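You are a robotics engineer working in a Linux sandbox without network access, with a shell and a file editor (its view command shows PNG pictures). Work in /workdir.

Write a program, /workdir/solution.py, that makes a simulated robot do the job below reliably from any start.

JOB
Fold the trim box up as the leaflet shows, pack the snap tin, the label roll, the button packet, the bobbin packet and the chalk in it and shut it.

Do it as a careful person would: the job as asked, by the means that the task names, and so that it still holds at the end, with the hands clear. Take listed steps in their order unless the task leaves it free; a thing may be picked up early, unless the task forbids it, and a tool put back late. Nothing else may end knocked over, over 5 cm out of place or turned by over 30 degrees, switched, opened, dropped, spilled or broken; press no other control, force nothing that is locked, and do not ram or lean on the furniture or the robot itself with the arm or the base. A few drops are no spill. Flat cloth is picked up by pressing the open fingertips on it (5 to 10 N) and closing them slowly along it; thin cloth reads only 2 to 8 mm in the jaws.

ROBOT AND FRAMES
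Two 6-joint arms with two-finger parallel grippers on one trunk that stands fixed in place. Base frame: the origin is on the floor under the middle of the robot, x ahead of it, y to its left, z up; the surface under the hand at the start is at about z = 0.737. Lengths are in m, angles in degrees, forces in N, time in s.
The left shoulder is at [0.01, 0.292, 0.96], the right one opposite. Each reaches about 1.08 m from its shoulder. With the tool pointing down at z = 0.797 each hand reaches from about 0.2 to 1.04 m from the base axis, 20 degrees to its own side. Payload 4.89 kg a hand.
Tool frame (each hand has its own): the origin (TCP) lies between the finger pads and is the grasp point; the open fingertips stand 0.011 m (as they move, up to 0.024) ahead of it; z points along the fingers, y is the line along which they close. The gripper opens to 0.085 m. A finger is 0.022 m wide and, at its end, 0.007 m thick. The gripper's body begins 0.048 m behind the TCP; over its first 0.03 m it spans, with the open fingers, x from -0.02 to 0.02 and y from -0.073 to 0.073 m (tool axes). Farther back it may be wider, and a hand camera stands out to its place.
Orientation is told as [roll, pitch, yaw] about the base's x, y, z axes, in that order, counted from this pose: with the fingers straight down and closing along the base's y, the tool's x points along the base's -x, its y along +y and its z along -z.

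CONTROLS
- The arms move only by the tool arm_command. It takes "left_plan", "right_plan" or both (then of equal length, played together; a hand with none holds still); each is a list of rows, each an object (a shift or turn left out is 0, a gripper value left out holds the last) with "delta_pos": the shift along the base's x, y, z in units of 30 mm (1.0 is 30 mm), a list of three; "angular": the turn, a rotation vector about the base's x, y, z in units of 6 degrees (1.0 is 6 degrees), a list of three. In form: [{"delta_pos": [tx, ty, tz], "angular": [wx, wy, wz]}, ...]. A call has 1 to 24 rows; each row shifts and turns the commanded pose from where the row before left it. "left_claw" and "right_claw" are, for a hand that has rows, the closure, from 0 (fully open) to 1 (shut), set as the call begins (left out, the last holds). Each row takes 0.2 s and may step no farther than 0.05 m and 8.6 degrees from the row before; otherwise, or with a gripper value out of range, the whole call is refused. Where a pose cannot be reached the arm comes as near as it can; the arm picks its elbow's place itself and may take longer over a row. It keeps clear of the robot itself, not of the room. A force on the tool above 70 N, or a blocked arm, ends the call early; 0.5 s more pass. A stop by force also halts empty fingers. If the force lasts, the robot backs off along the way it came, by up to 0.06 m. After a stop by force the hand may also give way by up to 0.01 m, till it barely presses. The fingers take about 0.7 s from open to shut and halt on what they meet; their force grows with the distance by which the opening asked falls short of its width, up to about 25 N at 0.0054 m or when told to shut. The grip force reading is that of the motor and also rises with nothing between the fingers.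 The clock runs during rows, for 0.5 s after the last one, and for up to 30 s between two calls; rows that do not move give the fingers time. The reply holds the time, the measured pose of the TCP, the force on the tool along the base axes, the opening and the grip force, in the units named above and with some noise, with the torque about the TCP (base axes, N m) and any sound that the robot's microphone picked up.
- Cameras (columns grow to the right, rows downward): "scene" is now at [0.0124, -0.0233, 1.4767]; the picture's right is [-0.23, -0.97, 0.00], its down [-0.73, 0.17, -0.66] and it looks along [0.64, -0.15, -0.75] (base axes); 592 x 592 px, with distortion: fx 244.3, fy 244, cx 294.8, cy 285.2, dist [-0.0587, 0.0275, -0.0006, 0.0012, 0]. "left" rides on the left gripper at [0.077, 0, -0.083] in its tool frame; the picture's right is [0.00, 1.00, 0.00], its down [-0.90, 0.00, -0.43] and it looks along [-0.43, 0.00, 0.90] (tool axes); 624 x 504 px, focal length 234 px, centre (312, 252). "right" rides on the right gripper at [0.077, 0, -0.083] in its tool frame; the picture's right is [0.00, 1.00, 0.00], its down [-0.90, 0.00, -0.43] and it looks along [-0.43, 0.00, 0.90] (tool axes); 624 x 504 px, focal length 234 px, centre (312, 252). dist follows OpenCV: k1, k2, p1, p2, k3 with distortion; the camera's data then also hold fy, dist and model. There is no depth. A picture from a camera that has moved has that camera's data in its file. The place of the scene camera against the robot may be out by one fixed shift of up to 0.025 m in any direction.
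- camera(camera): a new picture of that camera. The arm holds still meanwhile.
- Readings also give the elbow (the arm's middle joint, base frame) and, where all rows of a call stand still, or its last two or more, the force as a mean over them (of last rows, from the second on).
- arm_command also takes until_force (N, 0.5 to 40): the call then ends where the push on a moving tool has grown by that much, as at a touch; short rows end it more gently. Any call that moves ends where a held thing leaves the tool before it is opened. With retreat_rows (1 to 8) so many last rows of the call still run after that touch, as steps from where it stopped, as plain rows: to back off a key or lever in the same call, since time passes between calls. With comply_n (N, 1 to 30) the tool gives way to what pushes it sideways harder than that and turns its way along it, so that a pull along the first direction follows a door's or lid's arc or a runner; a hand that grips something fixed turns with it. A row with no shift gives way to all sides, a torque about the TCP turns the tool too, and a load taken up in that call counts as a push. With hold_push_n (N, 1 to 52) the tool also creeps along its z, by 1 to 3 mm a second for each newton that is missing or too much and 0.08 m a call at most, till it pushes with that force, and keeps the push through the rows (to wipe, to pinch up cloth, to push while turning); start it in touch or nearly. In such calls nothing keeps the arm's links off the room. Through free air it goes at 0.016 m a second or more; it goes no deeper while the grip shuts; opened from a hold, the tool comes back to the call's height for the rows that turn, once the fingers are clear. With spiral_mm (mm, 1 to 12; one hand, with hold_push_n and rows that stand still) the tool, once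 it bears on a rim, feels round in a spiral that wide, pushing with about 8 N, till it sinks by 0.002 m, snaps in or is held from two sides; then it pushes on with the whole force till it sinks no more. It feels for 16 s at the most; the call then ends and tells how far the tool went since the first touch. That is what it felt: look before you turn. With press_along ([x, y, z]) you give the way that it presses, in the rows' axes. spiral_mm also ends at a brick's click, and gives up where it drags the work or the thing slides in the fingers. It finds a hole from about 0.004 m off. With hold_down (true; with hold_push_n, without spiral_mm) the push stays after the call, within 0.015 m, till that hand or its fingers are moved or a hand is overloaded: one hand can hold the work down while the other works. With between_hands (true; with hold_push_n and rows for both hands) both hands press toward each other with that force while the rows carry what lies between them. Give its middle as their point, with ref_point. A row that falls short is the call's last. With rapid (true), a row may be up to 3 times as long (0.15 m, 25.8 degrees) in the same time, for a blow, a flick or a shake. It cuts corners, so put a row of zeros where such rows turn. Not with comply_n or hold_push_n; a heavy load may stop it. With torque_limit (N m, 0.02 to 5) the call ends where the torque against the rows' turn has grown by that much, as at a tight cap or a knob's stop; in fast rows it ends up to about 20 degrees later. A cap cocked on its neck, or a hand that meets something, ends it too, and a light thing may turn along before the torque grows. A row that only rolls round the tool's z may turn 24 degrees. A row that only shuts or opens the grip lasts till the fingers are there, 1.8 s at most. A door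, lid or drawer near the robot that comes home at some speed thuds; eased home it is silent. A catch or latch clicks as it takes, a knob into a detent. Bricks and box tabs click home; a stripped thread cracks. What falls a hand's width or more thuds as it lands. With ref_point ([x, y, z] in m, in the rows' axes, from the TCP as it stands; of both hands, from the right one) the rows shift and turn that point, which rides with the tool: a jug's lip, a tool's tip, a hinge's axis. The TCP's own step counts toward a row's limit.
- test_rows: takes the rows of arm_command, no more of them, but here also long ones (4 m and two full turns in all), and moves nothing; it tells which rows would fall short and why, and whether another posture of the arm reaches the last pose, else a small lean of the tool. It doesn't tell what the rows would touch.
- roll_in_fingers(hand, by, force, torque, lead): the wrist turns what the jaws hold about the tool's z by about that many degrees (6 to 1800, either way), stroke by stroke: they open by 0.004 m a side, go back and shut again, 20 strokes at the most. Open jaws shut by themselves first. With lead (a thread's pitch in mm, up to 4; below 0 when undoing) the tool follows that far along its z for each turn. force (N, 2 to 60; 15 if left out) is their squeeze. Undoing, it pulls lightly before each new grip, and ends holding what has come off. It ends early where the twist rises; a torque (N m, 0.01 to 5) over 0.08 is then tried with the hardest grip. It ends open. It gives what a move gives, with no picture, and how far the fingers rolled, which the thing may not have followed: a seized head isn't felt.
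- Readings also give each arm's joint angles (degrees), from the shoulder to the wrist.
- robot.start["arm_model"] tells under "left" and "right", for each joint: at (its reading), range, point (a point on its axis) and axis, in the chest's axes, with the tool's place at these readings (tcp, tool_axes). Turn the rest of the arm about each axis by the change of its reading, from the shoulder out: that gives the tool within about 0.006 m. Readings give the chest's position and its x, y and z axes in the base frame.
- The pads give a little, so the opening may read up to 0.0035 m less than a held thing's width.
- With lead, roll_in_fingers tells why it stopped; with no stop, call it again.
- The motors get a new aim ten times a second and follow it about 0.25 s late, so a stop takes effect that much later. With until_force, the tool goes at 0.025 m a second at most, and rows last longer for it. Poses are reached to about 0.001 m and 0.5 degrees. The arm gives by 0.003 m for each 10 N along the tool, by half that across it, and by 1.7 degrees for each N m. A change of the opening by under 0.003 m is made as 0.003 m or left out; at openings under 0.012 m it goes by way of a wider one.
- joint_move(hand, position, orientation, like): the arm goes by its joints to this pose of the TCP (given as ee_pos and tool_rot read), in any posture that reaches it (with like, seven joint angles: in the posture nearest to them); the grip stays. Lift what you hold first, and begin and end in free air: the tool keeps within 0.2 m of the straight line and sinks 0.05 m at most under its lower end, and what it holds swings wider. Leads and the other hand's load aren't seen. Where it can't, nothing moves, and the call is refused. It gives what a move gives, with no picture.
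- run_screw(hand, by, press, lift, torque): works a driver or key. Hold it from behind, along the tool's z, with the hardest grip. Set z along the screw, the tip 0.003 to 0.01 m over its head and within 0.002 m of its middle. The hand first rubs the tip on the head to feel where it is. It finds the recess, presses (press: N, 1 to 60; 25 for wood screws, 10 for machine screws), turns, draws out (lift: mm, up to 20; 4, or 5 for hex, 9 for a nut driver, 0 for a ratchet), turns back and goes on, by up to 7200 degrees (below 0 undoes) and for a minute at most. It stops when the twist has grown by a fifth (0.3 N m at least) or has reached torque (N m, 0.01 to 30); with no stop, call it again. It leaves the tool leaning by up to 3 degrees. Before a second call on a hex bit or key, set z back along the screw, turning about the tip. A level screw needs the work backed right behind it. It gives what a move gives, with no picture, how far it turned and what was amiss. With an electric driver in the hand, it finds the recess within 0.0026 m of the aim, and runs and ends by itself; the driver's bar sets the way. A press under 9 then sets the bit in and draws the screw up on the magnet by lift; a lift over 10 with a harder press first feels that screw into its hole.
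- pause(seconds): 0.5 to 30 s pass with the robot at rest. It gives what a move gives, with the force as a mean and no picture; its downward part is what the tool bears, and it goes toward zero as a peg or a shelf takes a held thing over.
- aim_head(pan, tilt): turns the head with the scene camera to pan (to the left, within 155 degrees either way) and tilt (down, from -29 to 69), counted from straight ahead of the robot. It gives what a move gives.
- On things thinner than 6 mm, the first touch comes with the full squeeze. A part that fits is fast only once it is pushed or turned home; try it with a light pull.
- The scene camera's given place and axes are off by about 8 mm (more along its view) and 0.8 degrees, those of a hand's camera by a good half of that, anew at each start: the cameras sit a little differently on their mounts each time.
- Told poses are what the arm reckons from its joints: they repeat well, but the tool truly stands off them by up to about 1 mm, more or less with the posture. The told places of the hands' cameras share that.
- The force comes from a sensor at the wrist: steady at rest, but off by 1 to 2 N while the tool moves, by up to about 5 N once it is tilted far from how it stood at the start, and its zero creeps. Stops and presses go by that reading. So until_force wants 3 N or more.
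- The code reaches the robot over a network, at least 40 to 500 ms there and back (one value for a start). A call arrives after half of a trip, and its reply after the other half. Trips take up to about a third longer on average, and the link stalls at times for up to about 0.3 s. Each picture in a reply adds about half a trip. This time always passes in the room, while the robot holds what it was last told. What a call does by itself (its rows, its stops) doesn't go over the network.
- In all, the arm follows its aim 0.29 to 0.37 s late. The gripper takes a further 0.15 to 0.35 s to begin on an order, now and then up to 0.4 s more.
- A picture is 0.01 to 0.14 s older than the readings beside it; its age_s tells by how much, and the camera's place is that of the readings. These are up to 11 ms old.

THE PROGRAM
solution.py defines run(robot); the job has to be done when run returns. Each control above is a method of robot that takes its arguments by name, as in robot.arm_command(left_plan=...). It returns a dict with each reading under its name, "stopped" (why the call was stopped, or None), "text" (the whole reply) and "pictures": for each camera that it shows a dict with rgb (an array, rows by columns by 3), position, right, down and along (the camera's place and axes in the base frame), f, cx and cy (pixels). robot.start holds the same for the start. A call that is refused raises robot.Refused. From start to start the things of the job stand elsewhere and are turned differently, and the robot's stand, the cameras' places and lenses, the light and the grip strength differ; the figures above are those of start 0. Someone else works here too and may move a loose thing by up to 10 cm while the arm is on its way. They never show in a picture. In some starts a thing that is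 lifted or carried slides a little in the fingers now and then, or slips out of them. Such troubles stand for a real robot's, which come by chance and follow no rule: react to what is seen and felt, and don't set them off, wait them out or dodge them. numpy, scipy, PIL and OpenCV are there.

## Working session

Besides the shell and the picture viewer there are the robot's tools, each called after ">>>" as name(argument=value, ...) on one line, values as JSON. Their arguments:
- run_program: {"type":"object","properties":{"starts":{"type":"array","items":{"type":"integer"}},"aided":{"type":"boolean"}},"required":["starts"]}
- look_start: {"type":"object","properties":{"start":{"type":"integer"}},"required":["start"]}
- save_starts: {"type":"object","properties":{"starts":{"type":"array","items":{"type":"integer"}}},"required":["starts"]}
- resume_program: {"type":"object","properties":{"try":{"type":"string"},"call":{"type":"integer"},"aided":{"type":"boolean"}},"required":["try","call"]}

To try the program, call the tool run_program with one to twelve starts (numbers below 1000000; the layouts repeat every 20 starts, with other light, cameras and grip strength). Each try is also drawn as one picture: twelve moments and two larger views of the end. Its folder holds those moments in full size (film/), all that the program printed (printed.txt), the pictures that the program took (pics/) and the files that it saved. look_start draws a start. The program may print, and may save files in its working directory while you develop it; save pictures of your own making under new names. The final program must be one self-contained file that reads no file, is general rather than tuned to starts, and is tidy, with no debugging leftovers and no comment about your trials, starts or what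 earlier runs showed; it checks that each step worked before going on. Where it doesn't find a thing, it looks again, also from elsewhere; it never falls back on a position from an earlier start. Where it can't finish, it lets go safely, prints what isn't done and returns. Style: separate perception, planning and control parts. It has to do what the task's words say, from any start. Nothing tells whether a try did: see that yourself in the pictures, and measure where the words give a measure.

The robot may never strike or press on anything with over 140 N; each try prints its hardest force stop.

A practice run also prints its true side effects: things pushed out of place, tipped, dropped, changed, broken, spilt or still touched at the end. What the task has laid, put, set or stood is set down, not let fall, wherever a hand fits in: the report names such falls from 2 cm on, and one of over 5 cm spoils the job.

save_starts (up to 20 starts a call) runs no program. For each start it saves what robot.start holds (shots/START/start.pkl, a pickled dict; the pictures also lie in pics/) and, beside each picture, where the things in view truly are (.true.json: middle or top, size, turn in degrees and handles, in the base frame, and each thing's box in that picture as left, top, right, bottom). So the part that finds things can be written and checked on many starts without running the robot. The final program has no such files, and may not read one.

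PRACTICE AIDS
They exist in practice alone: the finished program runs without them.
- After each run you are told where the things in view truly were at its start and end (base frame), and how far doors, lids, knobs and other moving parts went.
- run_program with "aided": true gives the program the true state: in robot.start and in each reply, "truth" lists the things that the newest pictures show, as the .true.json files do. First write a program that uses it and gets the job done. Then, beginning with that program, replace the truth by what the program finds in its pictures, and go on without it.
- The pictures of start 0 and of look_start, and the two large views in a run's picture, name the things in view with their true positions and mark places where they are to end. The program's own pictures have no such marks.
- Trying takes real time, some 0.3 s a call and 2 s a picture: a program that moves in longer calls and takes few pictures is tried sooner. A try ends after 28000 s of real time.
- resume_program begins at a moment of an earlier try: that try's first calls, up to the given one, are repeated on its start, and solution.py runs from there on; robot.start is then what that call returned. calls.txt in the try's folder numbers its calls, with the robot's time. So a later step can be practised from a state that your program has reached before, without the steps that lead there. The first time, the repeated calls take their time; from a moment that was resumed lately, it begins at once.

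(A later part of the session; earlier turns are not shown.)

View /workdir/pics/m.png

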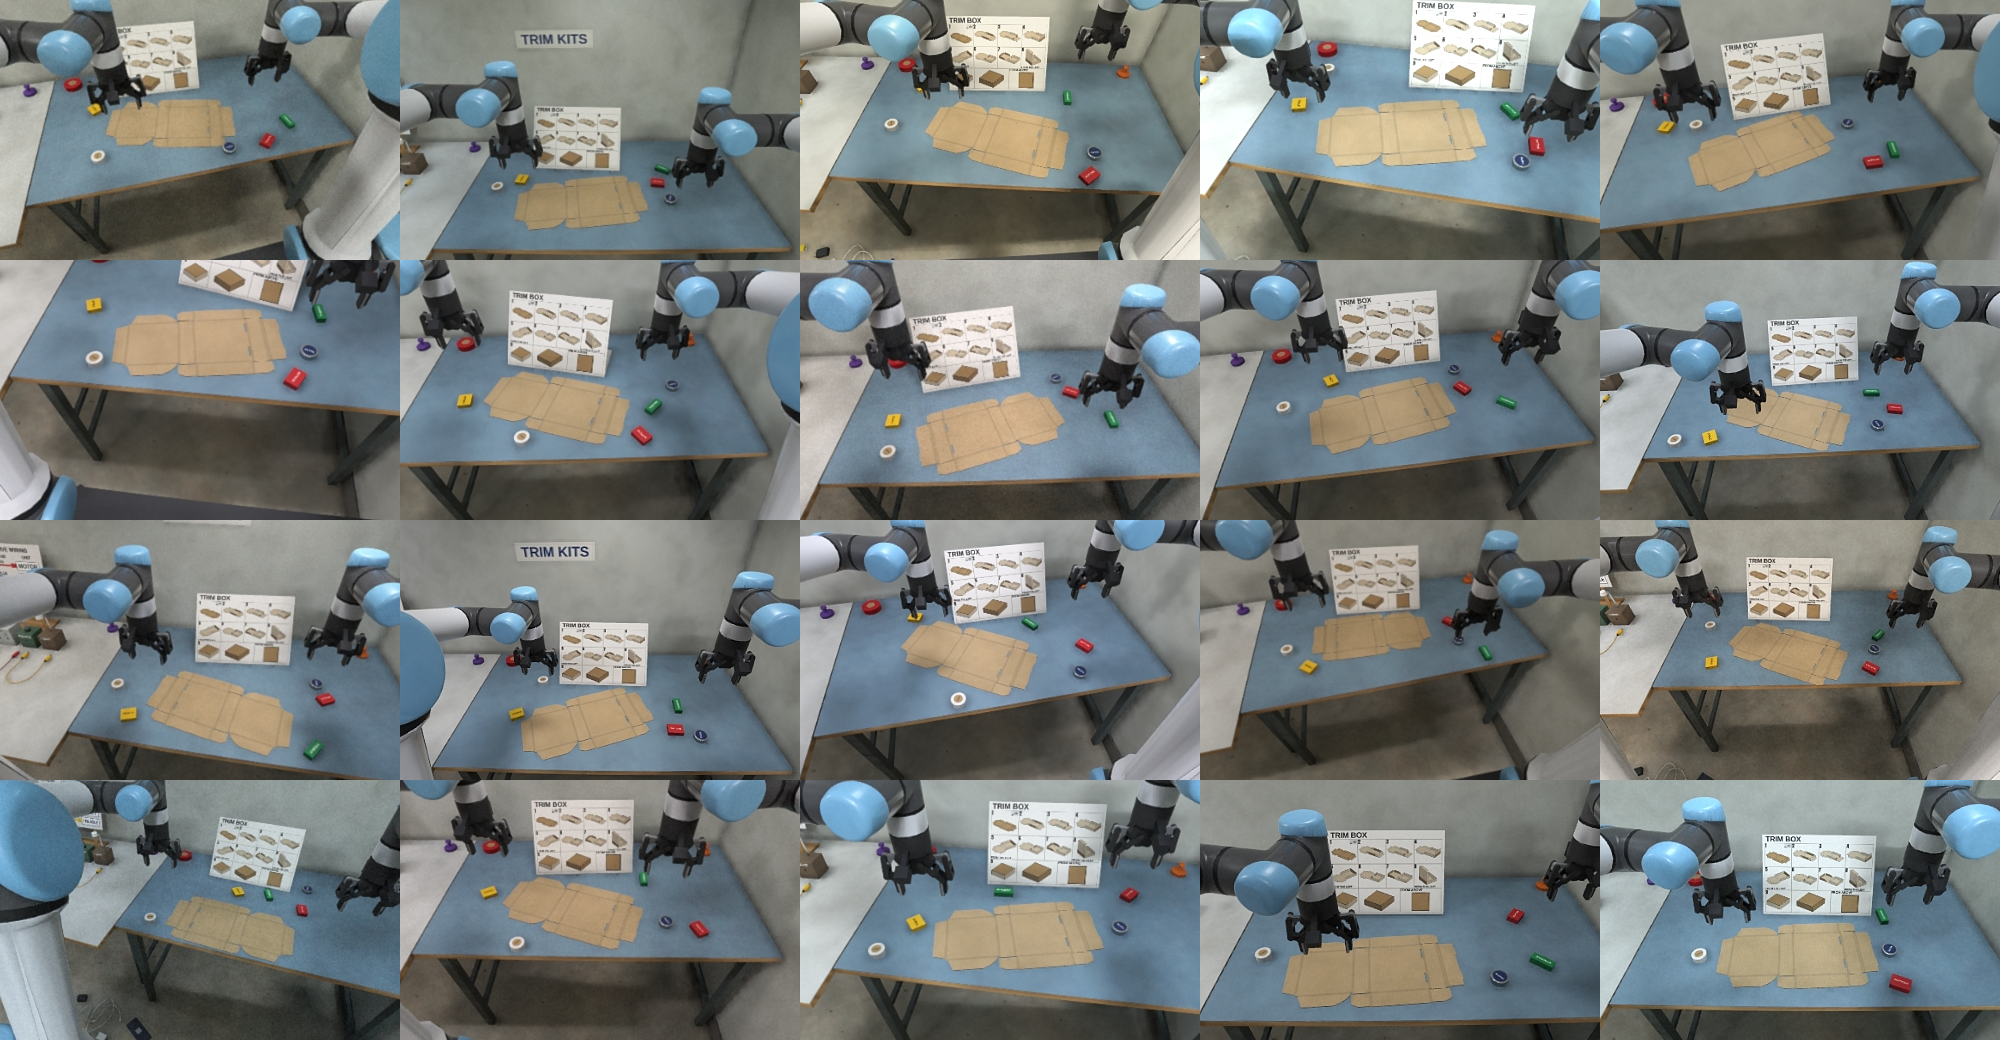

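```bash
cd /workdir && ls dev && wc -l dev/*.py && cat dev/lib2.py
```

```text
e1.py
e10.py
e11.py
e12.py
e13.py
e14.py
e15.py
e16.py
e17.py
e18.py
e19.py
e2.py
e20.py
e3.py
e4.py
e5.py
e6.py
e7.py
e8.py
e9.py
geo.py
kin.py
l.sh
last.sh
lib0.py
lib1.py
lib2.py
log.txt
mont.py
   30 dev/e1.py
   24 dev/e10.py
   18 dev/e11.py
   21 dev/e12.py
   27 dev/e13.py
   11 dev/e14.py
   20 dev/e15.py
   15 dev/e16.py
   18 dev/e17.py
   20 dev/e18.py
   23 dev/e19.py
   27 dev/e2.py
   30 dev/e20.py
   37 dev/e3.py
   12 dev/e4.py
   19 dev/e5.py
   13 dev/e6.py
   14 dev/e7.py
   14 dev/e8.py
   26 dev/e9.py
   32 dev/geo.py
   23 dev/kin.py
   23 dev/lib0.py
  140 dev/lib1.py
  235 dev/lib2.py
   16 dev/mont.py
  888 total
import numpy as np, pickle, json, time
from scipy.spatial.transform import Rotation as Rot
np.set_printoptions(precision=1,suppress=True,linewidth=200)
LOG=open('log.txt','w')
def log(*a): print(*a,file=LOG,flush=True)
DOWN=np.diag([-1.,1,-1]); R0=DOWN
X,Y,Z=np.eye(3)
def V(*a): return np.array(a,float)
def rx(a): return Rot.from_euler('x',a,degrees=True).as_matrix()
def ry(a): return Rot.from_euler('y',a,degrees=True).as_matrix()
def rz(a): return Rot.from_euler('z',a,degrees=True).as_matrix()
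def sind(a): return np.sin(np.radians(a))
def cosd(a): return np.cos(np.radians(a))
def tipof(w): return np.sqrt(57.5**2-(w/2-5.5)**2)-33.0
class Arm:
    def __init__(s,model,chest):
        s.use=[i for i,a in enumerate(model['axis']) if np.any(a)]
        s.at=np.radians(model['at'])[s.use]; s.range=np.radians(model['range'])[s.use]
        s.point=np.array(model['point'])[s.use]+chest; s.axis=np.array(model['axis'])[s.use]; s.axis/=np.linalg.norm(s.axis,axis=1)[:,None]
        s.tcp=np.array(model['tcp'])+chest; s.R=np.array(model['tool_axes']).T
    def fk(s,q):
        R=np.eye(3); t=np.zeros(3); P=[];A=[]
        for Ri,p,a in zip(Rot.from_rotvec(s.axis*(q-s.at)[:,None]).as_matrix(),s.point,s.axis):
            P.append(R@p+t);A.append(R@a); t=t+R@(p-Ri@p); R=R@Ri
        return R@s.tcp+t,R@s.R,np.array(P),np.array(A)
    def ik(s,p,R,q):
        for i in range(40):
            p0,Ra,P,A=s.fk(q); e=np.r_[p-p0,.3*Rot.from_matrix(R@Ra.T).as_rotvec()]
            if np.linalg.norm(e)<1e-4: break
            J=np.r_[np.cross(A,p0-P).T,.3*A.T]; d=J.T@np.linalg.solve(J@J.T+1e-4*np.eye(6),e)
            q=np.clip(q+d/max(1,np.abs(d).max()/.4),s.range[:,0],s.range[:,1])
        return q,np.linalg.norm(e)
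    def give(s,q):
        p,R,P,A=s.fk(q); z=R[:,2]; J=np.cross(A,p+.024*z-P).T
        return .284*J[:,:3]@J[:,:3].T+.857*J[:,3:]@J[:,3:].T+.194*np.eye(3)+.114*np.outer(z,z)
class Hand:
    def __init__(s,rig,name):
        s.rig=rig; s.name=name; s.arm=Arm(rig.model[name],V(0,0,.96))
        s.w=s.width(); s.sync()
    def rd(s,k): return np.array(s.rig.last[s.name+'_'+k])
    def width(s): return float(s.rd('gripper_width'))*1000
    def raw(s): return s.rd('ee_pos')*1000,Rot.from_euler('xyz',s.rd('tool_rot'),degrees=True).as_matrix()@DOWN
    def sync(s): s.cmd=s.raw()
    def q(s): return np.radians(s.rd('joint angles'))[s.arm.use]
    def toB(s,p,R):
        g=s.rig; return g.B.T@(p+R[:,2]*tipof(s.w)-g.O),g.B.T@R@g.M
    def toW(s,p,R):
        g=s.rig; R=g.B@R@g.M; return g.O+g.B@p-R[:,2]*tipof(s.w),R
    @property
    def p(s): return s.toB(*s.raw())[0]
    @property
    def aim(s): return s.toB(*s.cmd)[0]
    @property
    def R(s): return s.toB(*s.cmd)[1]
    @property
    def f(s): return -s.rig.B.T@s.rd('wrist_force')
    def give(s,f): B=s.rig.B; return B.T@s.arm.give(s.q())@B@np.array(f,float)
    def go(s,*way,w=None,**kw): return s.rig.move({s:list(way)},w={} if w is None else {s:w},**kw)
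    def grip(s,w,n=4):
        s.w=w; return s.go(*[s.aim]*n,w=w)
class Rig:
    def __init__(s,robot,model):
        s.r=robot; s.last=robot.start; s.n=0; s.model=model
        s.frame((0,0),0,0)
        s.left,s.right=Hand(s,'left'),Hand(s,'right')
    def frame(s,c,yaw,z):
        s.O=V(c[0],c[1],z); m=1 if cosd(yaw)>0 else -1; s.m=m; s.yaw=yaw
        s.B=rz(yaw)@np.diag([m,1.,1]); s.M=np.diag([1.,m,1])
    def move(s,ways,w={},step=40,ang=8,**kw):
        for h in w: h.w=w[h]
        P={h:[h.cmd] for h in ways}; cur={h:(h.aim,h.R) for h in ways}
        for i in range(max(map(len,ways.values()))):
            n=1; seg={}
            for h,way in ways.items():
                g=way[min(i,len(way)-1)]; p,R=g if isinstance(g,tuple) else (g,cur[h][1]); p=np.array(p,float)
                rv=Rot.from_matrix(R@cur[h][1].T).as_rotvec(degrees=True)
                n=int(max(n,np.ceil(np.linalg.norm(p-cur[h][0])/step-1e-6),np.ceil(np.linalg.norm(rv)/ang-1e-6)))
                seg[h]=(cur[h],p,rv); cur[h]=(p,R)
            for h,((p0,Ra),p,rv) in seg.items():
                for k in range(1,n+1):
                    P[h].append(h.toW(p0+(p-p0)*k/n,Rot.from_rotvec(rv*k/n,degrees=True).as_matrix()@Ra))
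        N=len(next(iter(P.values())))-1
        g=[s.gap(*[(h,P[h][i] if h in P else h.raw()) for h in (s.left,s.right)]) for i in range(N+1)]
        if min(g)<12: log('   NEAR',s.n,'row',np.argmin(g),'of',N,'%.0f'%min(g))
        for a in range(0,N,24):
            arg={}
            for h in P:
                q=P[h][a:a+25]
                arg[h.name+'_plan']=[{'delta_pos':((v[0]-u[0])/30).tolist(),'angular':(Rot.from_matrix(v[1]@u[1].T).as_rotvec(degrees=True)/6).tolist()} for u,v in zip(q,q[1:])]
                if h in w and a==0: arg[h.name+'_claw']=float(np.clip(1-w[h]/85,0,1))
                h.cmd=q[-1]
            s.last=s.r.arm_command(**arg,**kw); s.n+=1
            extra={k:v for k,v in s.last.items() if not k.startswith(('left','right','chest','head','truth','pictures','text','time_s','stop'))}
            if extra: log('   extra',s.n,extra)
            for h in P:
                if np.linalg.norm(h.f)<5 and np.linalg.norm(h.p-h.aim)>6: log('   DESYNC',s.n,h.name,h.p-h.aim,s.last['text'][:200].split('time_s')[0]); h.sync()
            if s.last['stopped']:
                log('   STOP',s.n,s.last['stopped'][:200])
                for h in P: h.sync()
                return False
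        return True
    # ---- aids
    def gap(s,*hands):
        S=[]
        for h,(p,R) in hands:
            t=tipof(h.w); y=h.w/2
            L=[(x,sg*(y+4),t-d,6) for sg in(-1,1) for x in(-6,6) for d in (5,15)]+[(0,sg*a,d,r) for sg in(-1,1) for a,d,r in((y+10,t-30,13),(y+16,t-48,18),(y*.6+32,-45,19),(y*.3+46,-64,19))]
            L+=[(0,0,-d,39) for d in (80,100,120,140,170,200)]+[(0,0,-240,45),(0,0,-265,42),(78,0,-95,21),(55,0,-115,12),(-40,0,-100,21),(-40,0,-115,21)]
            L=np.array(L,float); C=np.c_[p+L[:,:3]@R.T,L[:,3]]
            q,err=h.arm.ik(p/1000,R,h.q()); _,_,J,_=h.arm.fk(q); J=J*1000
            if err>.003: log('   UNREACH',s.n,h.name,'%.3f'%err,np.degrees(q))
            for a,b,r,n in ((J[3],J[4],44,4),(J[2],J[3],45,8),(J[4],p-242*R[:,2],42,3)): C=np.r_[C,np.c_[np.linspace(a,b,n),np.full(n,r)]]
            S.append(C)
        return (np.linalg.norm(S[0][:,None,:3]-S[1][None,:,:3],axis=2)-S[0][:,3:]-S[1][:,3]).min()
    def T(s): return {t['name']:t for t in s.last.get('truth',[])}
    def pic(s,c):
        c=getattr(c,'name',c)
        r=s.r.camera(camera=c); s.n+=1
        if 'truth' in r: s.last['truth']=r['truth']
        return r['pictures'][c]
    def angles(s):
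        T=s.T(); o=''
        for n,t in T.items():
            if 'moves' in t and abs(t['now'])>=0.5: o+=' %s=%g'%(''.join(w[0] for w in n.split()[2:]),t['now'])
        if 'trim box' in T:
            b=T['trim box']; o+=' box%s y%g t%g'%(s.B.T@(np.array(b['centre'])*1000-s.O),b['yaw'],b['tilt'])
        return o
    def say(s,tag,*hs):
        log(s.n,tag,*['%s p%s f%s w%.1f'%(h.name[0],h.p,h.f,h.width()) for h in hs],s.angles())
    def refit(s):
        T=s.T(); b=T['trim box']; c=np.array(b['centre']); yaw=b['yaw']
        piv={'left side':(-91.5,0),'right side':(91.5,0),'front wall':(0,-86.5),'back wall':(0,86.5)}
        if abs(T.get('trim box back wall',{'now':9})['now'])<2:
            piv['lid']=(0,134.5)
            if abs(T.get('trim box lid',{'now':9})['now'])<2: piv.update({'lid flap':(0,297.6),'left lid wing':(-87,216.4),'right lid wing':(87,216.4)})
        A=[(0,0)];Bq=[c[:2]*1000]
        for n,p in piv.items():
            if 'trim box '+n in T: A.append(p);Bq.append(np.array(T['trim box '+n]['pivot'][:2])*1000)
        A=np.array(A,float);Bq=np.array(Bq)
        if len(A)>2:
            a=(A-A.mean(0))@[1,1j];q=(Bq-Bq.mean(0))@[1,1j]
            yaw=float(np.clip(yaw+np.degrees(np.angle((q*a.conj()).sum()*np.exp(-1j*np.radians(yaw)))),yaw-.5,yaw+.5))
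        c2=(Bq-A@rz(yaw)[:2,:2].T).mean(0)
        s.frame(c2,yaw,s.O[2] or (b['foot_top_z'][0]+b['foot_top_z'][1]+c[2])*1000/3-1.5); log('frame %.1f %.1f %.2f z %.1f'%(c2[0],c2[1],yaw,s.O[2]))
        s.F,s.K=(s.right,s.left) if s.m>0 else (s.left,s.right)
MODEL={'left': {'at': [17.85, 11.66, 0.0, 98.06, 109.7, 90.01, 17.86], 'range': [[-170.0, 170.0], [-95.0, 112.0], [0.0, 0.0], [2.0, 164.0], [-66.0, 273.0], [-170.0, 170.0], [-175.0, 175.0]], 'point': [[0.06, 0.42, 0.0], [0.0177, 0.2886, 0.0], [0.0177, 0.2886, 0.0], [0.1396, 0.387, 0.4162], [0.4908, 0.2739, 0.284], [0.4519, 0.153, 0.284], [0.5471, 0.1224, 0.184]], 'axis': [[0.0, 0.0, -1.0], [0.3066, 0.9518, 0.0], [0.0, 0.0, 0.0], [0.3066, 0.9518, 0.0], [-0.3066, -0.9518, 0.0], [0.9518, -0.3066, -0.0003], [0.0003, -0.0002, 1.0]], 'slides': [False, False, False, False, False, False, False], 'tcp': [0.547, 0.1224, 0.0419], 'tool_axes': [[-1.0, 0.0, 0.0003], [0.0, 1.0, 0.0002], [-0.0003, 0.0002, -1.0]]}, 'right': {'at': [-4.79, -4.46, 0.0, 106.72, 102.26, 89.99, -4.79], 'range': [[-170.0, 170.0], [-95.0, 112.0], [0.0, 0.0], [2.0, 164.0], [-66.0, 273.0], [-170.0, 170.0], [-175.0, 175.0]], 'point': [[0.06, -0.42, 0.0], [0.0715, -0.2825, 0.0], [0.0715, -0.2825, 0.0], [0.0276, -0.4103, 0.4237], [0.4094, -0.4423, 0.3405], [0.42, -0.3157, 0.3405], [0.5196, -0.3241, 0.2405]], 'axis': [[0.0, 0.0, 1.0], [0.0836, 0.9965, 0.0], [0.0, 0.0, 0.0], [0.0836, 0.9965, 0.0], [-0.0836, -0.9965, 0.0], [-0.9965, 0.0836, -0.0001], [0.0001, 0.0001, -1.0]], 'slides': [False, False, False, False, False, False, False], 'tcp': [0.5196, -0.3241, 0.0984], 'tool_axes': [[-1.0, 0.0001, -0.0001], [0.0001, 1.0, 0.0001], [0.0001, 0.0001, -1.0]]}}
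class Job(Rig):
    def __init__(s,robot):
        Rig.__init__(s,robot,robot.start.get('arm_model',MODEL))
    def low(s,h,R): return abs(R[2,0])*11+abs(R[2,1])*(7+h.w/2)
    def hold(s,h,xy,R,f=45,z=3,top=90):
        p=V(*xy,z+s.low(h,R))
        h.go((V(*xy,top),R),p+6*Z)
        h.go(p,p+h.give(-f*Z),step=7); s.say('hold',h)
    def unhold(s,h,z=90):
        p=h.p
        if not h.go(p+3*Z,V(p[0],p[1],z),step=30): h.go(V(p[0],p[1],z))
        if np.linalg.norm(h.p-h.aim)>3: h.go(h.aim); h.sync(); h.go(V(p[0],p[1],z))
    def wait(s,t): s.last=s.r.pause(seconds=t); s.n+=1
    def lift(s,h,H,u,L,R,N=14,M=260,top=30,clear=70,bow=0,two=True):
        H=V(*H,0);u=V(*u,0)
        R=Rot.from_rotvec(3.5*np.cross(u,Z),degrees=True).as_matrix()@R
        o=-42.5*R[:,1]*np.sign(R[:,1]@u); s.o=o
        P=lambda d,z:H-u*d+Z*z-o
        h.go((P(L+5,clear),R),P(L+5,6),w=85); f0=h.f
        h.go(P(L+5,0),P(L+5,0)+h.give(-6*Z),step=6); z0=(h.p+o)[2]
        e=L
        def A(a,n,t=None,lap=0):
            t=min(a/15,1)*M/L if t is None else t
            r=L*cosd(bow*a)
            return P(e-L+r*cosd(a),z0+max(0,r*sind(a)-lap))+h.give((n*cosd(a)+t*sind(a))*u+(t*cosd(a)-n*sind(a))*Z)
        for k in range(4):
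            h.go(P(e+4,z0),A(0,0,-2),A(0,N,-2),step=5); e=(H-h.p-o)@u; s.say('edge %.1f'%e,h)
            if (h.f-f0)@u<N*.6: continue
            h.go(*[A(a,N) for a in np.linspace(0,top,14)]); s.say('stage1',h)
            good=np.linalg.norm(h.f-f0)>M/L*.7
            back=[P(e+4,(h.p+o)[2]-5),P(e+4,z0+2)]
            if good and not two: h.go(back[0]); return True
            if good:
                h.go(*back,A(10,0,0,7),*[A(a,N*n,lap=7) for a,n in ((11,.4),(20,.4),(30,.3),(40,.1),(50,0)) if L*sind(a)<45]); s.say('stage2',h)
                return True
            h.go(*back)
        raise SystemExit
    def over(s,h,H,u,L,A,clear=70,back=True,dwell=0,M=220):
        H=V(*H,0);u=V(*u,0)
        P=lambda d,z:H-u*d+Z*z-s.o
        C=lambda a,r,t=0:P(r*cosd(a)+1.5*sind(a),1.5+r*sind(a)-1.5*cosd(a))+h.give(t*(sind(a)*u+cosd(a)*Z))
        r=L-9
        way=[P(L*.3,r)]+[C(a,r,220/r) for a in range(90,A,15)]+[C(A,r,M/r)]
        h.go(*way,step=12); s.say('over',h)
        if dwell: s.wait(dwell); s.say('held',h)
        if back: h.go(*[C(a,r) for a in range(A-20,89,-20)],C(90,r)-3*u,P(L*.5,r),P(L*.5,clear),step=20); s.say('rest')
    def ear(s,h,sx,sy,A=150,dwell=2,r=38):
        R=rx(-30*sy)@R0
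        def P(e,z=13):
            o=1.5+11*abs(cosd(e))+6*abs(sind(e))
            return V(sx*(93-r*sind(e)+o*cosd(e)),sy*(83+r*cosd(e)+o*sind(e)),z)
        h.go((P(-38,75),R),P(-38))
        h.go(*[P(e) for e in np.linspace(-20,A,10)],*[P(A)]*dwell); s.say('ear',h)
        h.go(*[P(e) for e in np.linspace(A,55,5)[1:]],P(55,75)); s.say('ear rest')
    def prise(s,h,H,u,L,R,N=13,top=33,clear=70,M=260,two=True):
        H=V(*H,0);u=V(*u,0)
        R=Rot.from_rotvec(3.5*np.cross(u,Z),degrees=True).as_matrix()@R
        o=-42.5*R[:,1]*np.sign(R[:,1]@u); s.o=o
        P=lambda d,z:H-u*d+Z*z-o
        h.go((P(L+5,clear),R),P(L+5,6),w=85); f0=h.f
        h.go(P(L+5,0),P(L+5,0)+h.give(-5*Z),step=6); z0=(h.p+o)[2]
        def A(a,n,t=None,lap=0):
            t=min(a/18,1)*M/L if t is None else t
            return P(e-L+L*cosd(a),z0+max(0,L*sind(a)-lap))+h.give((n*cosd(a)+t*sind(a))*u+(t*cosd(a)-n*sind(a))*Z)
        for k in range(4):
            e=L
            h.go(P(e+4,z0),A(0,0,-2),A(0,N,-2),A(0,N,-2),step=5); e=(H-h.p-o)@u; s.say('edge %.1f'%e,h)
            n=N; a0=0; rec=[]
            for a in np.degrees(np.arcsin(np.r_[0,1.5,4,np.linspace(8,L*sind(top),5)]/L)):
                f=h.f-f0; rad=f@(cosd(a0)*u-sind(a0)*Z); rec.append((rad,f@(sind(a0)*u+cosd(a0)*Z)))
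                if np.linalg.norm(f)<2.5: break
                n+=np.clip(.8*(N-rad),-3,5)
                h.go(A((a+a0)/2,n,None if a else -2),A(a,n,None if a else -2)); a0=a
            log('  ',np.array(rec).T.round().tolist()); s.say('stage1',h)
            good=np.linalg.norm(h.f-f0)>M/L*.7
            back=[P(e+4,(h.p+o)[2]-5),P(e+4,z0+2)]
            if good and not two: h.go(back[0]); return True
            if good:
                h.go(*back,A(10,0,0,7),*[A(a,N*n,lap=7) for a,n in ((11,.4),(20,.4),(30,.3),(40,.1),(50,0)) if L*sind(a)<45]); s.say('stage2',h)
                return True
            h.go(*back)
        raise SystemExit
    def crease(s,h,H,u,L,A,R,dwell=10,M=220):
        H=V(*H,0);u=V(*u,0); r=L-8
        C=lambda a,t=0:H-u*(r*cosd(a)+1.5*sind(a)+np.interp(a,(90,130),(13,7)))+Z*(1.5+r*sind(a)-1.5*cosd(a))+h.give(t*(sind(a)*u+cosd(a)*Z))
        h.go((H-u*L+70*Z,R),H-u*L+(r-2)*Z,w=0,step=15)
        h.go(C(90),C(110),C(130,4),C(145,6),C(A,M/r),step=10); s.say('crease',h)
        s.wait(dwell); s.say('held',h)
        h.go(C(130),C(100),C(80),C(80)+40*Z,step=15); s.say('rest',h)
```

```bash
cd /workdir && for f in e11 e12 e14 e16 e17 e18 e20; do echo "#### $f"; cat dev/$f.py; done
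```

```text
#### e11
def run(robot):
    b=Job(robot); b.pic('scene'); b.refit(); F,K=b.F,b.K
    RK=rx(-30)@rz(-90)@R0; RF=rz(90)@R0
    b.move({K:[(V(0,120,170),RK)],F:[(V(-100,-80,170),RF)]},w={K:0})
    b.hold(K,(0,45),RK)
    b.pic(F)
    for sg in (-1,1):
        b.refit()
        b.lift(F,(sg*91.5,-30),(-sg,0),48,RF,N=14)
        if sg<0: b.over(F,(sg*91.5,-30),(-sg,0),48,156,dwell=10,M=420)
        else:
            b.over(F,(sg*91.5,-30),(-sg,0),48,125)
            C=lambda a,r=40,t=0:V(sg*(91.5+r*cosd(a)+1.5*sind(a)+np.interp(a,(90,130),(13,7))),-30,1.5+r*sind(a)-1.5*cosd(a))+F.give(t*V(-sg*sind(a),0,cosd(a)))
            F.go((V(sg*135,-30,70),RF),V(sg*135,-30,38),w=0,step=15)
            F.go(C(90),C(110),C(130,t=5),C(145,t=8),step=10); b.say('a',F)
            F.go(C(153,t=10)); b.say('a',F); b.wait(10); b.say('held',F)
            F.go(C(130),C(100),C(80),C(80)+40*Z,step=15); b.pic(F); b.say('rest',F)
    F.go(V(130,-120,90),w=0); b.refit()
#### e12
def run(robot):
    b=Job(robot); b.frame((625,-130),-2,749.4); b.pic('right'); b.refit(); F,K=b.F,b.K
    RF=rz(90)@R0
    b.prise(F,(0,-134.5),(0,1),51.5,R0,N=13,top=42,clear=40,two=False)
    F.go(V(0,-205,60),(V(0,-205,30),RF),V(0,-205,2),w=0,ang=8); b.say('ready',F); b.refit()
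    def C(th,ps,r,lap=0,f=(0,0)):
        return V(0,-86.5-48*cosd(th)-r*cosd(ps)-1.5*sind(ps)-11,max(1.2,1.5+48*sind(th)+r*sind(ps)-1.5*cosd(ps)-lap))+F.give((0,*f))
    F.go(C(1,10,51.5,7,(4,0)),C(4,22,51.5,7,(6,0)),C(6,35,51.5,7,(8,-1)),C(6,50,51,7,(8,-3)),step=6); b.say('A1',F)
    F.go(C(6,70,50,7,(6,-3)),C(4,90,43,0,(6,-3)),step=8); b.say('A2',F)
    for th,ps in ((35,105),(60,125),(75,145),(80,160),(82,170),(82,180)):
        F.go(C(th,ps,42,0,(3*sind(ps),3*cosd(ps))),step=8); b.say('B %d %d'%(th,ps),F)
    b.pic(F)
    y=F.aim[1]
    for dy,z in ((2,46),(4,42),(5,36),(4,28),(0,18)):
        F.go(V(0,y+dy,z),step=5); b.say('down',F)
        if F.f[2]<-45: return
    b.pic(F)
    for y in (-62,-66,-69,-72):
        F.go(V(0,y,16),step=5); b.say('in',F); log(b.last['text'][-300:] if 'click' in b.last['text'] else '')
    b.pic(F)
    F.go(V(0,-58,16)); b.say('off',F); b.pic(F)
#### e14
def run(robot):
    b=Job(robot); b.frame((625,-130),-2,749.4); b.pic('right'); b.refit(); F,K=b.F,b.K
    RF=rz(90)@R0; RT=rx(-7)@RF
    b.say('start',F,K)
    def D(a,z,f=0,up=0): return V(0,-80.5+38*sind(a)+1.5*cosd(a)+11,z)+F.give(V(0,-f,up))
    F.go(V(0,-52,24),(V(0,-49,12),RT),D(24,12,4),step=5); b.say('slid',F)
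    k0=K.aim
    for a,z,f in ((23,12.5,12),(21,13.5,20),(17,15,22),(12,16,22),(6,17,20),(2,17,18),(0,16,18),(0,13,25)):
        b.move({F:[D(a,z,f,2)],K:[k0+K.give(V(0,f*.7,0))]},step=3); b.say('in',F,K)
    b.pic(F)
    b.move({F:[V(0,-50,14)],K:[k0]},step=8); b.say('off',F); b.pic(F)
#### e16
def run(robot):
    b=Job(robot); b.frame((625,-130),-2,749.4); b.pic('right'); b.refit(); F,K=b.F,b.K
    RF=rz(90)@R0; RL=rz(-90)@R0
    b.unhold(K); K.go((V(0,150,100),RL))
    b.hold(F,(0,-35),rx(15)@RF,f=25)
    b.pic(K); b.refit()
    for sg in (1,-1): b.ear(K,sg,1,A=155,dwell=4)
    K.go((V(0,290,110),RL)); b.unhold(F)
    b.hold(F,(0,170),rx(30)@RF)
    b.pic(K); b.refit()
    for sg in (-1,1):
        b.prise(K,(sg*87,245),(-sg,0),38,RL,N=14,top=36); b.over(K,(sg*87,245),(-sg,0),38,120)
        b.crease(K,(sg*87,245),(-sg,0),38,157,RL)
        b.refit()
    b.pic(K); b.pic('scene')
#### e17
def run(robot):
    b=Job(robot); b.frame((625,-130),-2,749.4); b.pic('left'); b.refit(); F,K=b.F,b.K
    RF=rz(90)@R0; RL=rz(-90)@R0
    K.go((V(0,300,80),R0))
    b.prise(K,(0,297.6),(0,-1),39.4,R0,N=14,top=36)
    R=rx(-20)@R0; pad=K.aim+b.o; b.o=42.5*R[:,1]*np.sign(R[1,1]); K.go((pad-b.o,R))
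    b.over(K,(0,297.6),(0,-1),39.4,115)
    K.go((V(0,345,70),rx(-10)@RL),w=0)
    b.unhold(F); b.hold(F,(0,0),rx(30)@RF,f=30); b.pic(K); b.refit()
    E=lambda a:V(0,cosd(a),sind(a))
    def onflap(th,la,ph,r): return V(0,86.5,1.5)+48*E(th)+163.1*E(th+la)+r*E(th+la+ph)+1.5*E(th+la+ph-90)
    def tipK(p,tau): return (p+11*E(-tau),rx(-tau)@RL)
    K.go(tipK(V(0,335,27),10),tipK(onflap(0,0,70,28),10),tipK(onflap(0,0,95,28),10),step=12); b.say('flap',K)
    for th,la in ((10,8),(30,12),(55,10),(75,9),(91,9)):
        K.go(tipK(onflap(th,la,95,28),min(10,80-th-la)),step=15); b.say('raise',K)
    b.wait(5); b.pic('scene')
    K.go(*[tipK(onflap(th,la,ph,28),min(10,80-th-la)) for th,la,ph in ((75,6,90),(60,3,80),(45,0,60),(45,0,30))],step=25); K.go(K.aim+V(0,30,30)); b.pic(K); b.say('rest',K)
    b.pic('scene')
#### e18
def run(robot):
    b=Job(robot); b.frame((625,-130),-2,749.4); b.pic('left'); b.refit(); F,K=b.F,b.K
    RF=rz(90)@R0; RL=rz(-90)@R0
    E=lambda a:V(0,cosd(a),sind(a))
    def onlid(th,la,r): return V(0,86.5,1.5)+48*E(th)+r*E(th+la)
    def onflap(th,la,ph,r,o=1.5): return onlid(th,la,163.1)+r*E(th+la+ph)+o*E(th+la+ph-90)
    def pinch(th,la,ph,r=16): return (onflap(th,la,ph,r,0),rx(th+la+ph-90)@R0)
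    K.go(pinch(0,0,65,65),pinch(0,0,65,18),w=30,step=15); K.grip(0); b.say('pinch',K)
    for th,la,ph in ((10,8,60),(30,12,55),(55,10,50),(75,9,45),(91,9,40)):
        K.go(pinch(th-10,la,ph,18),pinch(th,la,ph,18),step=12); b.say('raise',K)
    b.wait(5); b.pic('scene'); b.say('held',K)
    K.go(*[pinch(th,la,ph,18) for th,la,ph in ((80,7,43),(70,5,46),(60,3,50),(48,0,52))],step=15); b.say('down',K)
    K.grip(30); K.go(pinch(48,0,52,70)); b.pic('scene'); b.say('rest',K)
    # shutting
    b.unhold(F); F.go((V(0,-60,90),rx(40)@RF)); b.hold(F,(0,-75),rx(40)@RF,f=25,z=51)
    def under(th,la,tau,r=125): return (onlid(th,la,r)+1.5*E(th+la-90)+11*E(-tau),rx(-tau)@RL)
    K.go((V(0,300,230),rx(-20)@RL),(V(0,300,130),rx(-50)@RL),under(33,0,50),w=0); b.pic('scene'); b.say('under',K)
    for th,la,tau in ((50,3,45),(70,6,40),(91,10,35),(91,25,30),(91,45,20),(91,62,10)):
        K.go(under(th,la,tau),step=12); b.say('push',K)
    b.wait(5); b.pic('scene'); b.say('held',K,F)
#### e20
def run(robot):
    b=Job(robot); b.frame((625,-130),-2,749.4); b.pic('scene'); b.refit(); F,K=b.F,b.K
    RF=rz(90)@R0; RL=rz(-90)@R0
    E=lambda a:V(0,cosd(a),sind(a))
    def onlid(th,la,r): return V(0,86.5,1.5)+48*E(th)+r*E(th+la)
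    def onflap(th,la,ph,r,o=1.5): return onlid(th,la,163.1)+r*E(th+la+ph)+o*E(th+la+ph-90)
    b.unhold(F); F.go((V(0,-60,90),rx(40)@RF)); b.wait(1); F.sync(); b.pic('scene'); b.refit(); b.hold(F,(0,-75.5),rx(40)@RF,f=20,z=51); b.pic('scene'); b.refit()
    def under(th,la,tau,r=125,f=0): return (onlid(th,la,r)+1.5*E(th+la-90)+11*E(-tau)-K.give(f*E(th+la-90)),rx(-tau)@RL)
    K.go((V(0,300,230),rx(-20)@RL),(V(0,300,130),rx(-50)@RL),under(33,0,50),w=0)
    K.go(under(55,0,45),under(78,2,40),under(80,2,40,32),step=15); b.say('slid',K)
    for la,tau in ((10,35),(34,22),(55,12)):
        K.go(under(90.5,la,tau,32,8),step=5); b.say('push',K)
    F.go(F.aim+16*Z,F.aim+18*Z,F.aim+V(0,-70,25),step=20); b.pic('scene'); b.say('free',F,K)
    if np.linalg.norm(K.f)<2: return
    K.go(under(90.5,66,10,32,6),step=4); b.say('push',K)
    def tuck(al,ph,r=24): return (onflap(90,90-al,ph,r)-11*E(20),rx(20)@RF)
    F.go(V(0,-145,130),(V(0,-100,135),rx(20)@RF),tuck(26,45,30),step=15); b.pic('scene'); b.say('take',F,K)
    for al,ph,r in ((24,65,28),(24,85,24),(24,108,20)):
        F.go(tuck(al,ph,r),step=3); b.say('tuck',F,K)
    for al in (19,14,10):
        b.move({F:[tuck(al,106,20)],K:[under(90.5,90-al,10,32,12)]},step=4); b.say('down',F,K)
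    F.go(F.aim+V(0,-25,0),step=6); b.say('let',F,K)
    for f in (15,25,35):
        K.go(under(90.5,90,10,32,f),step=3); b.say('shut',K)
    F.go(V(0,-115,90),(V(0,-60,90),RF),V(0,-60,60),step=20); b.pic('scene')
    for z in (52,49,46):
        F.go(V(0,-60,z),step=5); b.say('shut',F,K)
    b.wait(10)
    b.move({F:[V(0,-60,70),V(0,-200,220)],K:[V(0,60,70),V(0,200,220)]}); b.pic('scene'); b.say('end')
    b.wait(20); b.pic(F); b.pic(K); b.pic('scene'); b.say('end')
```

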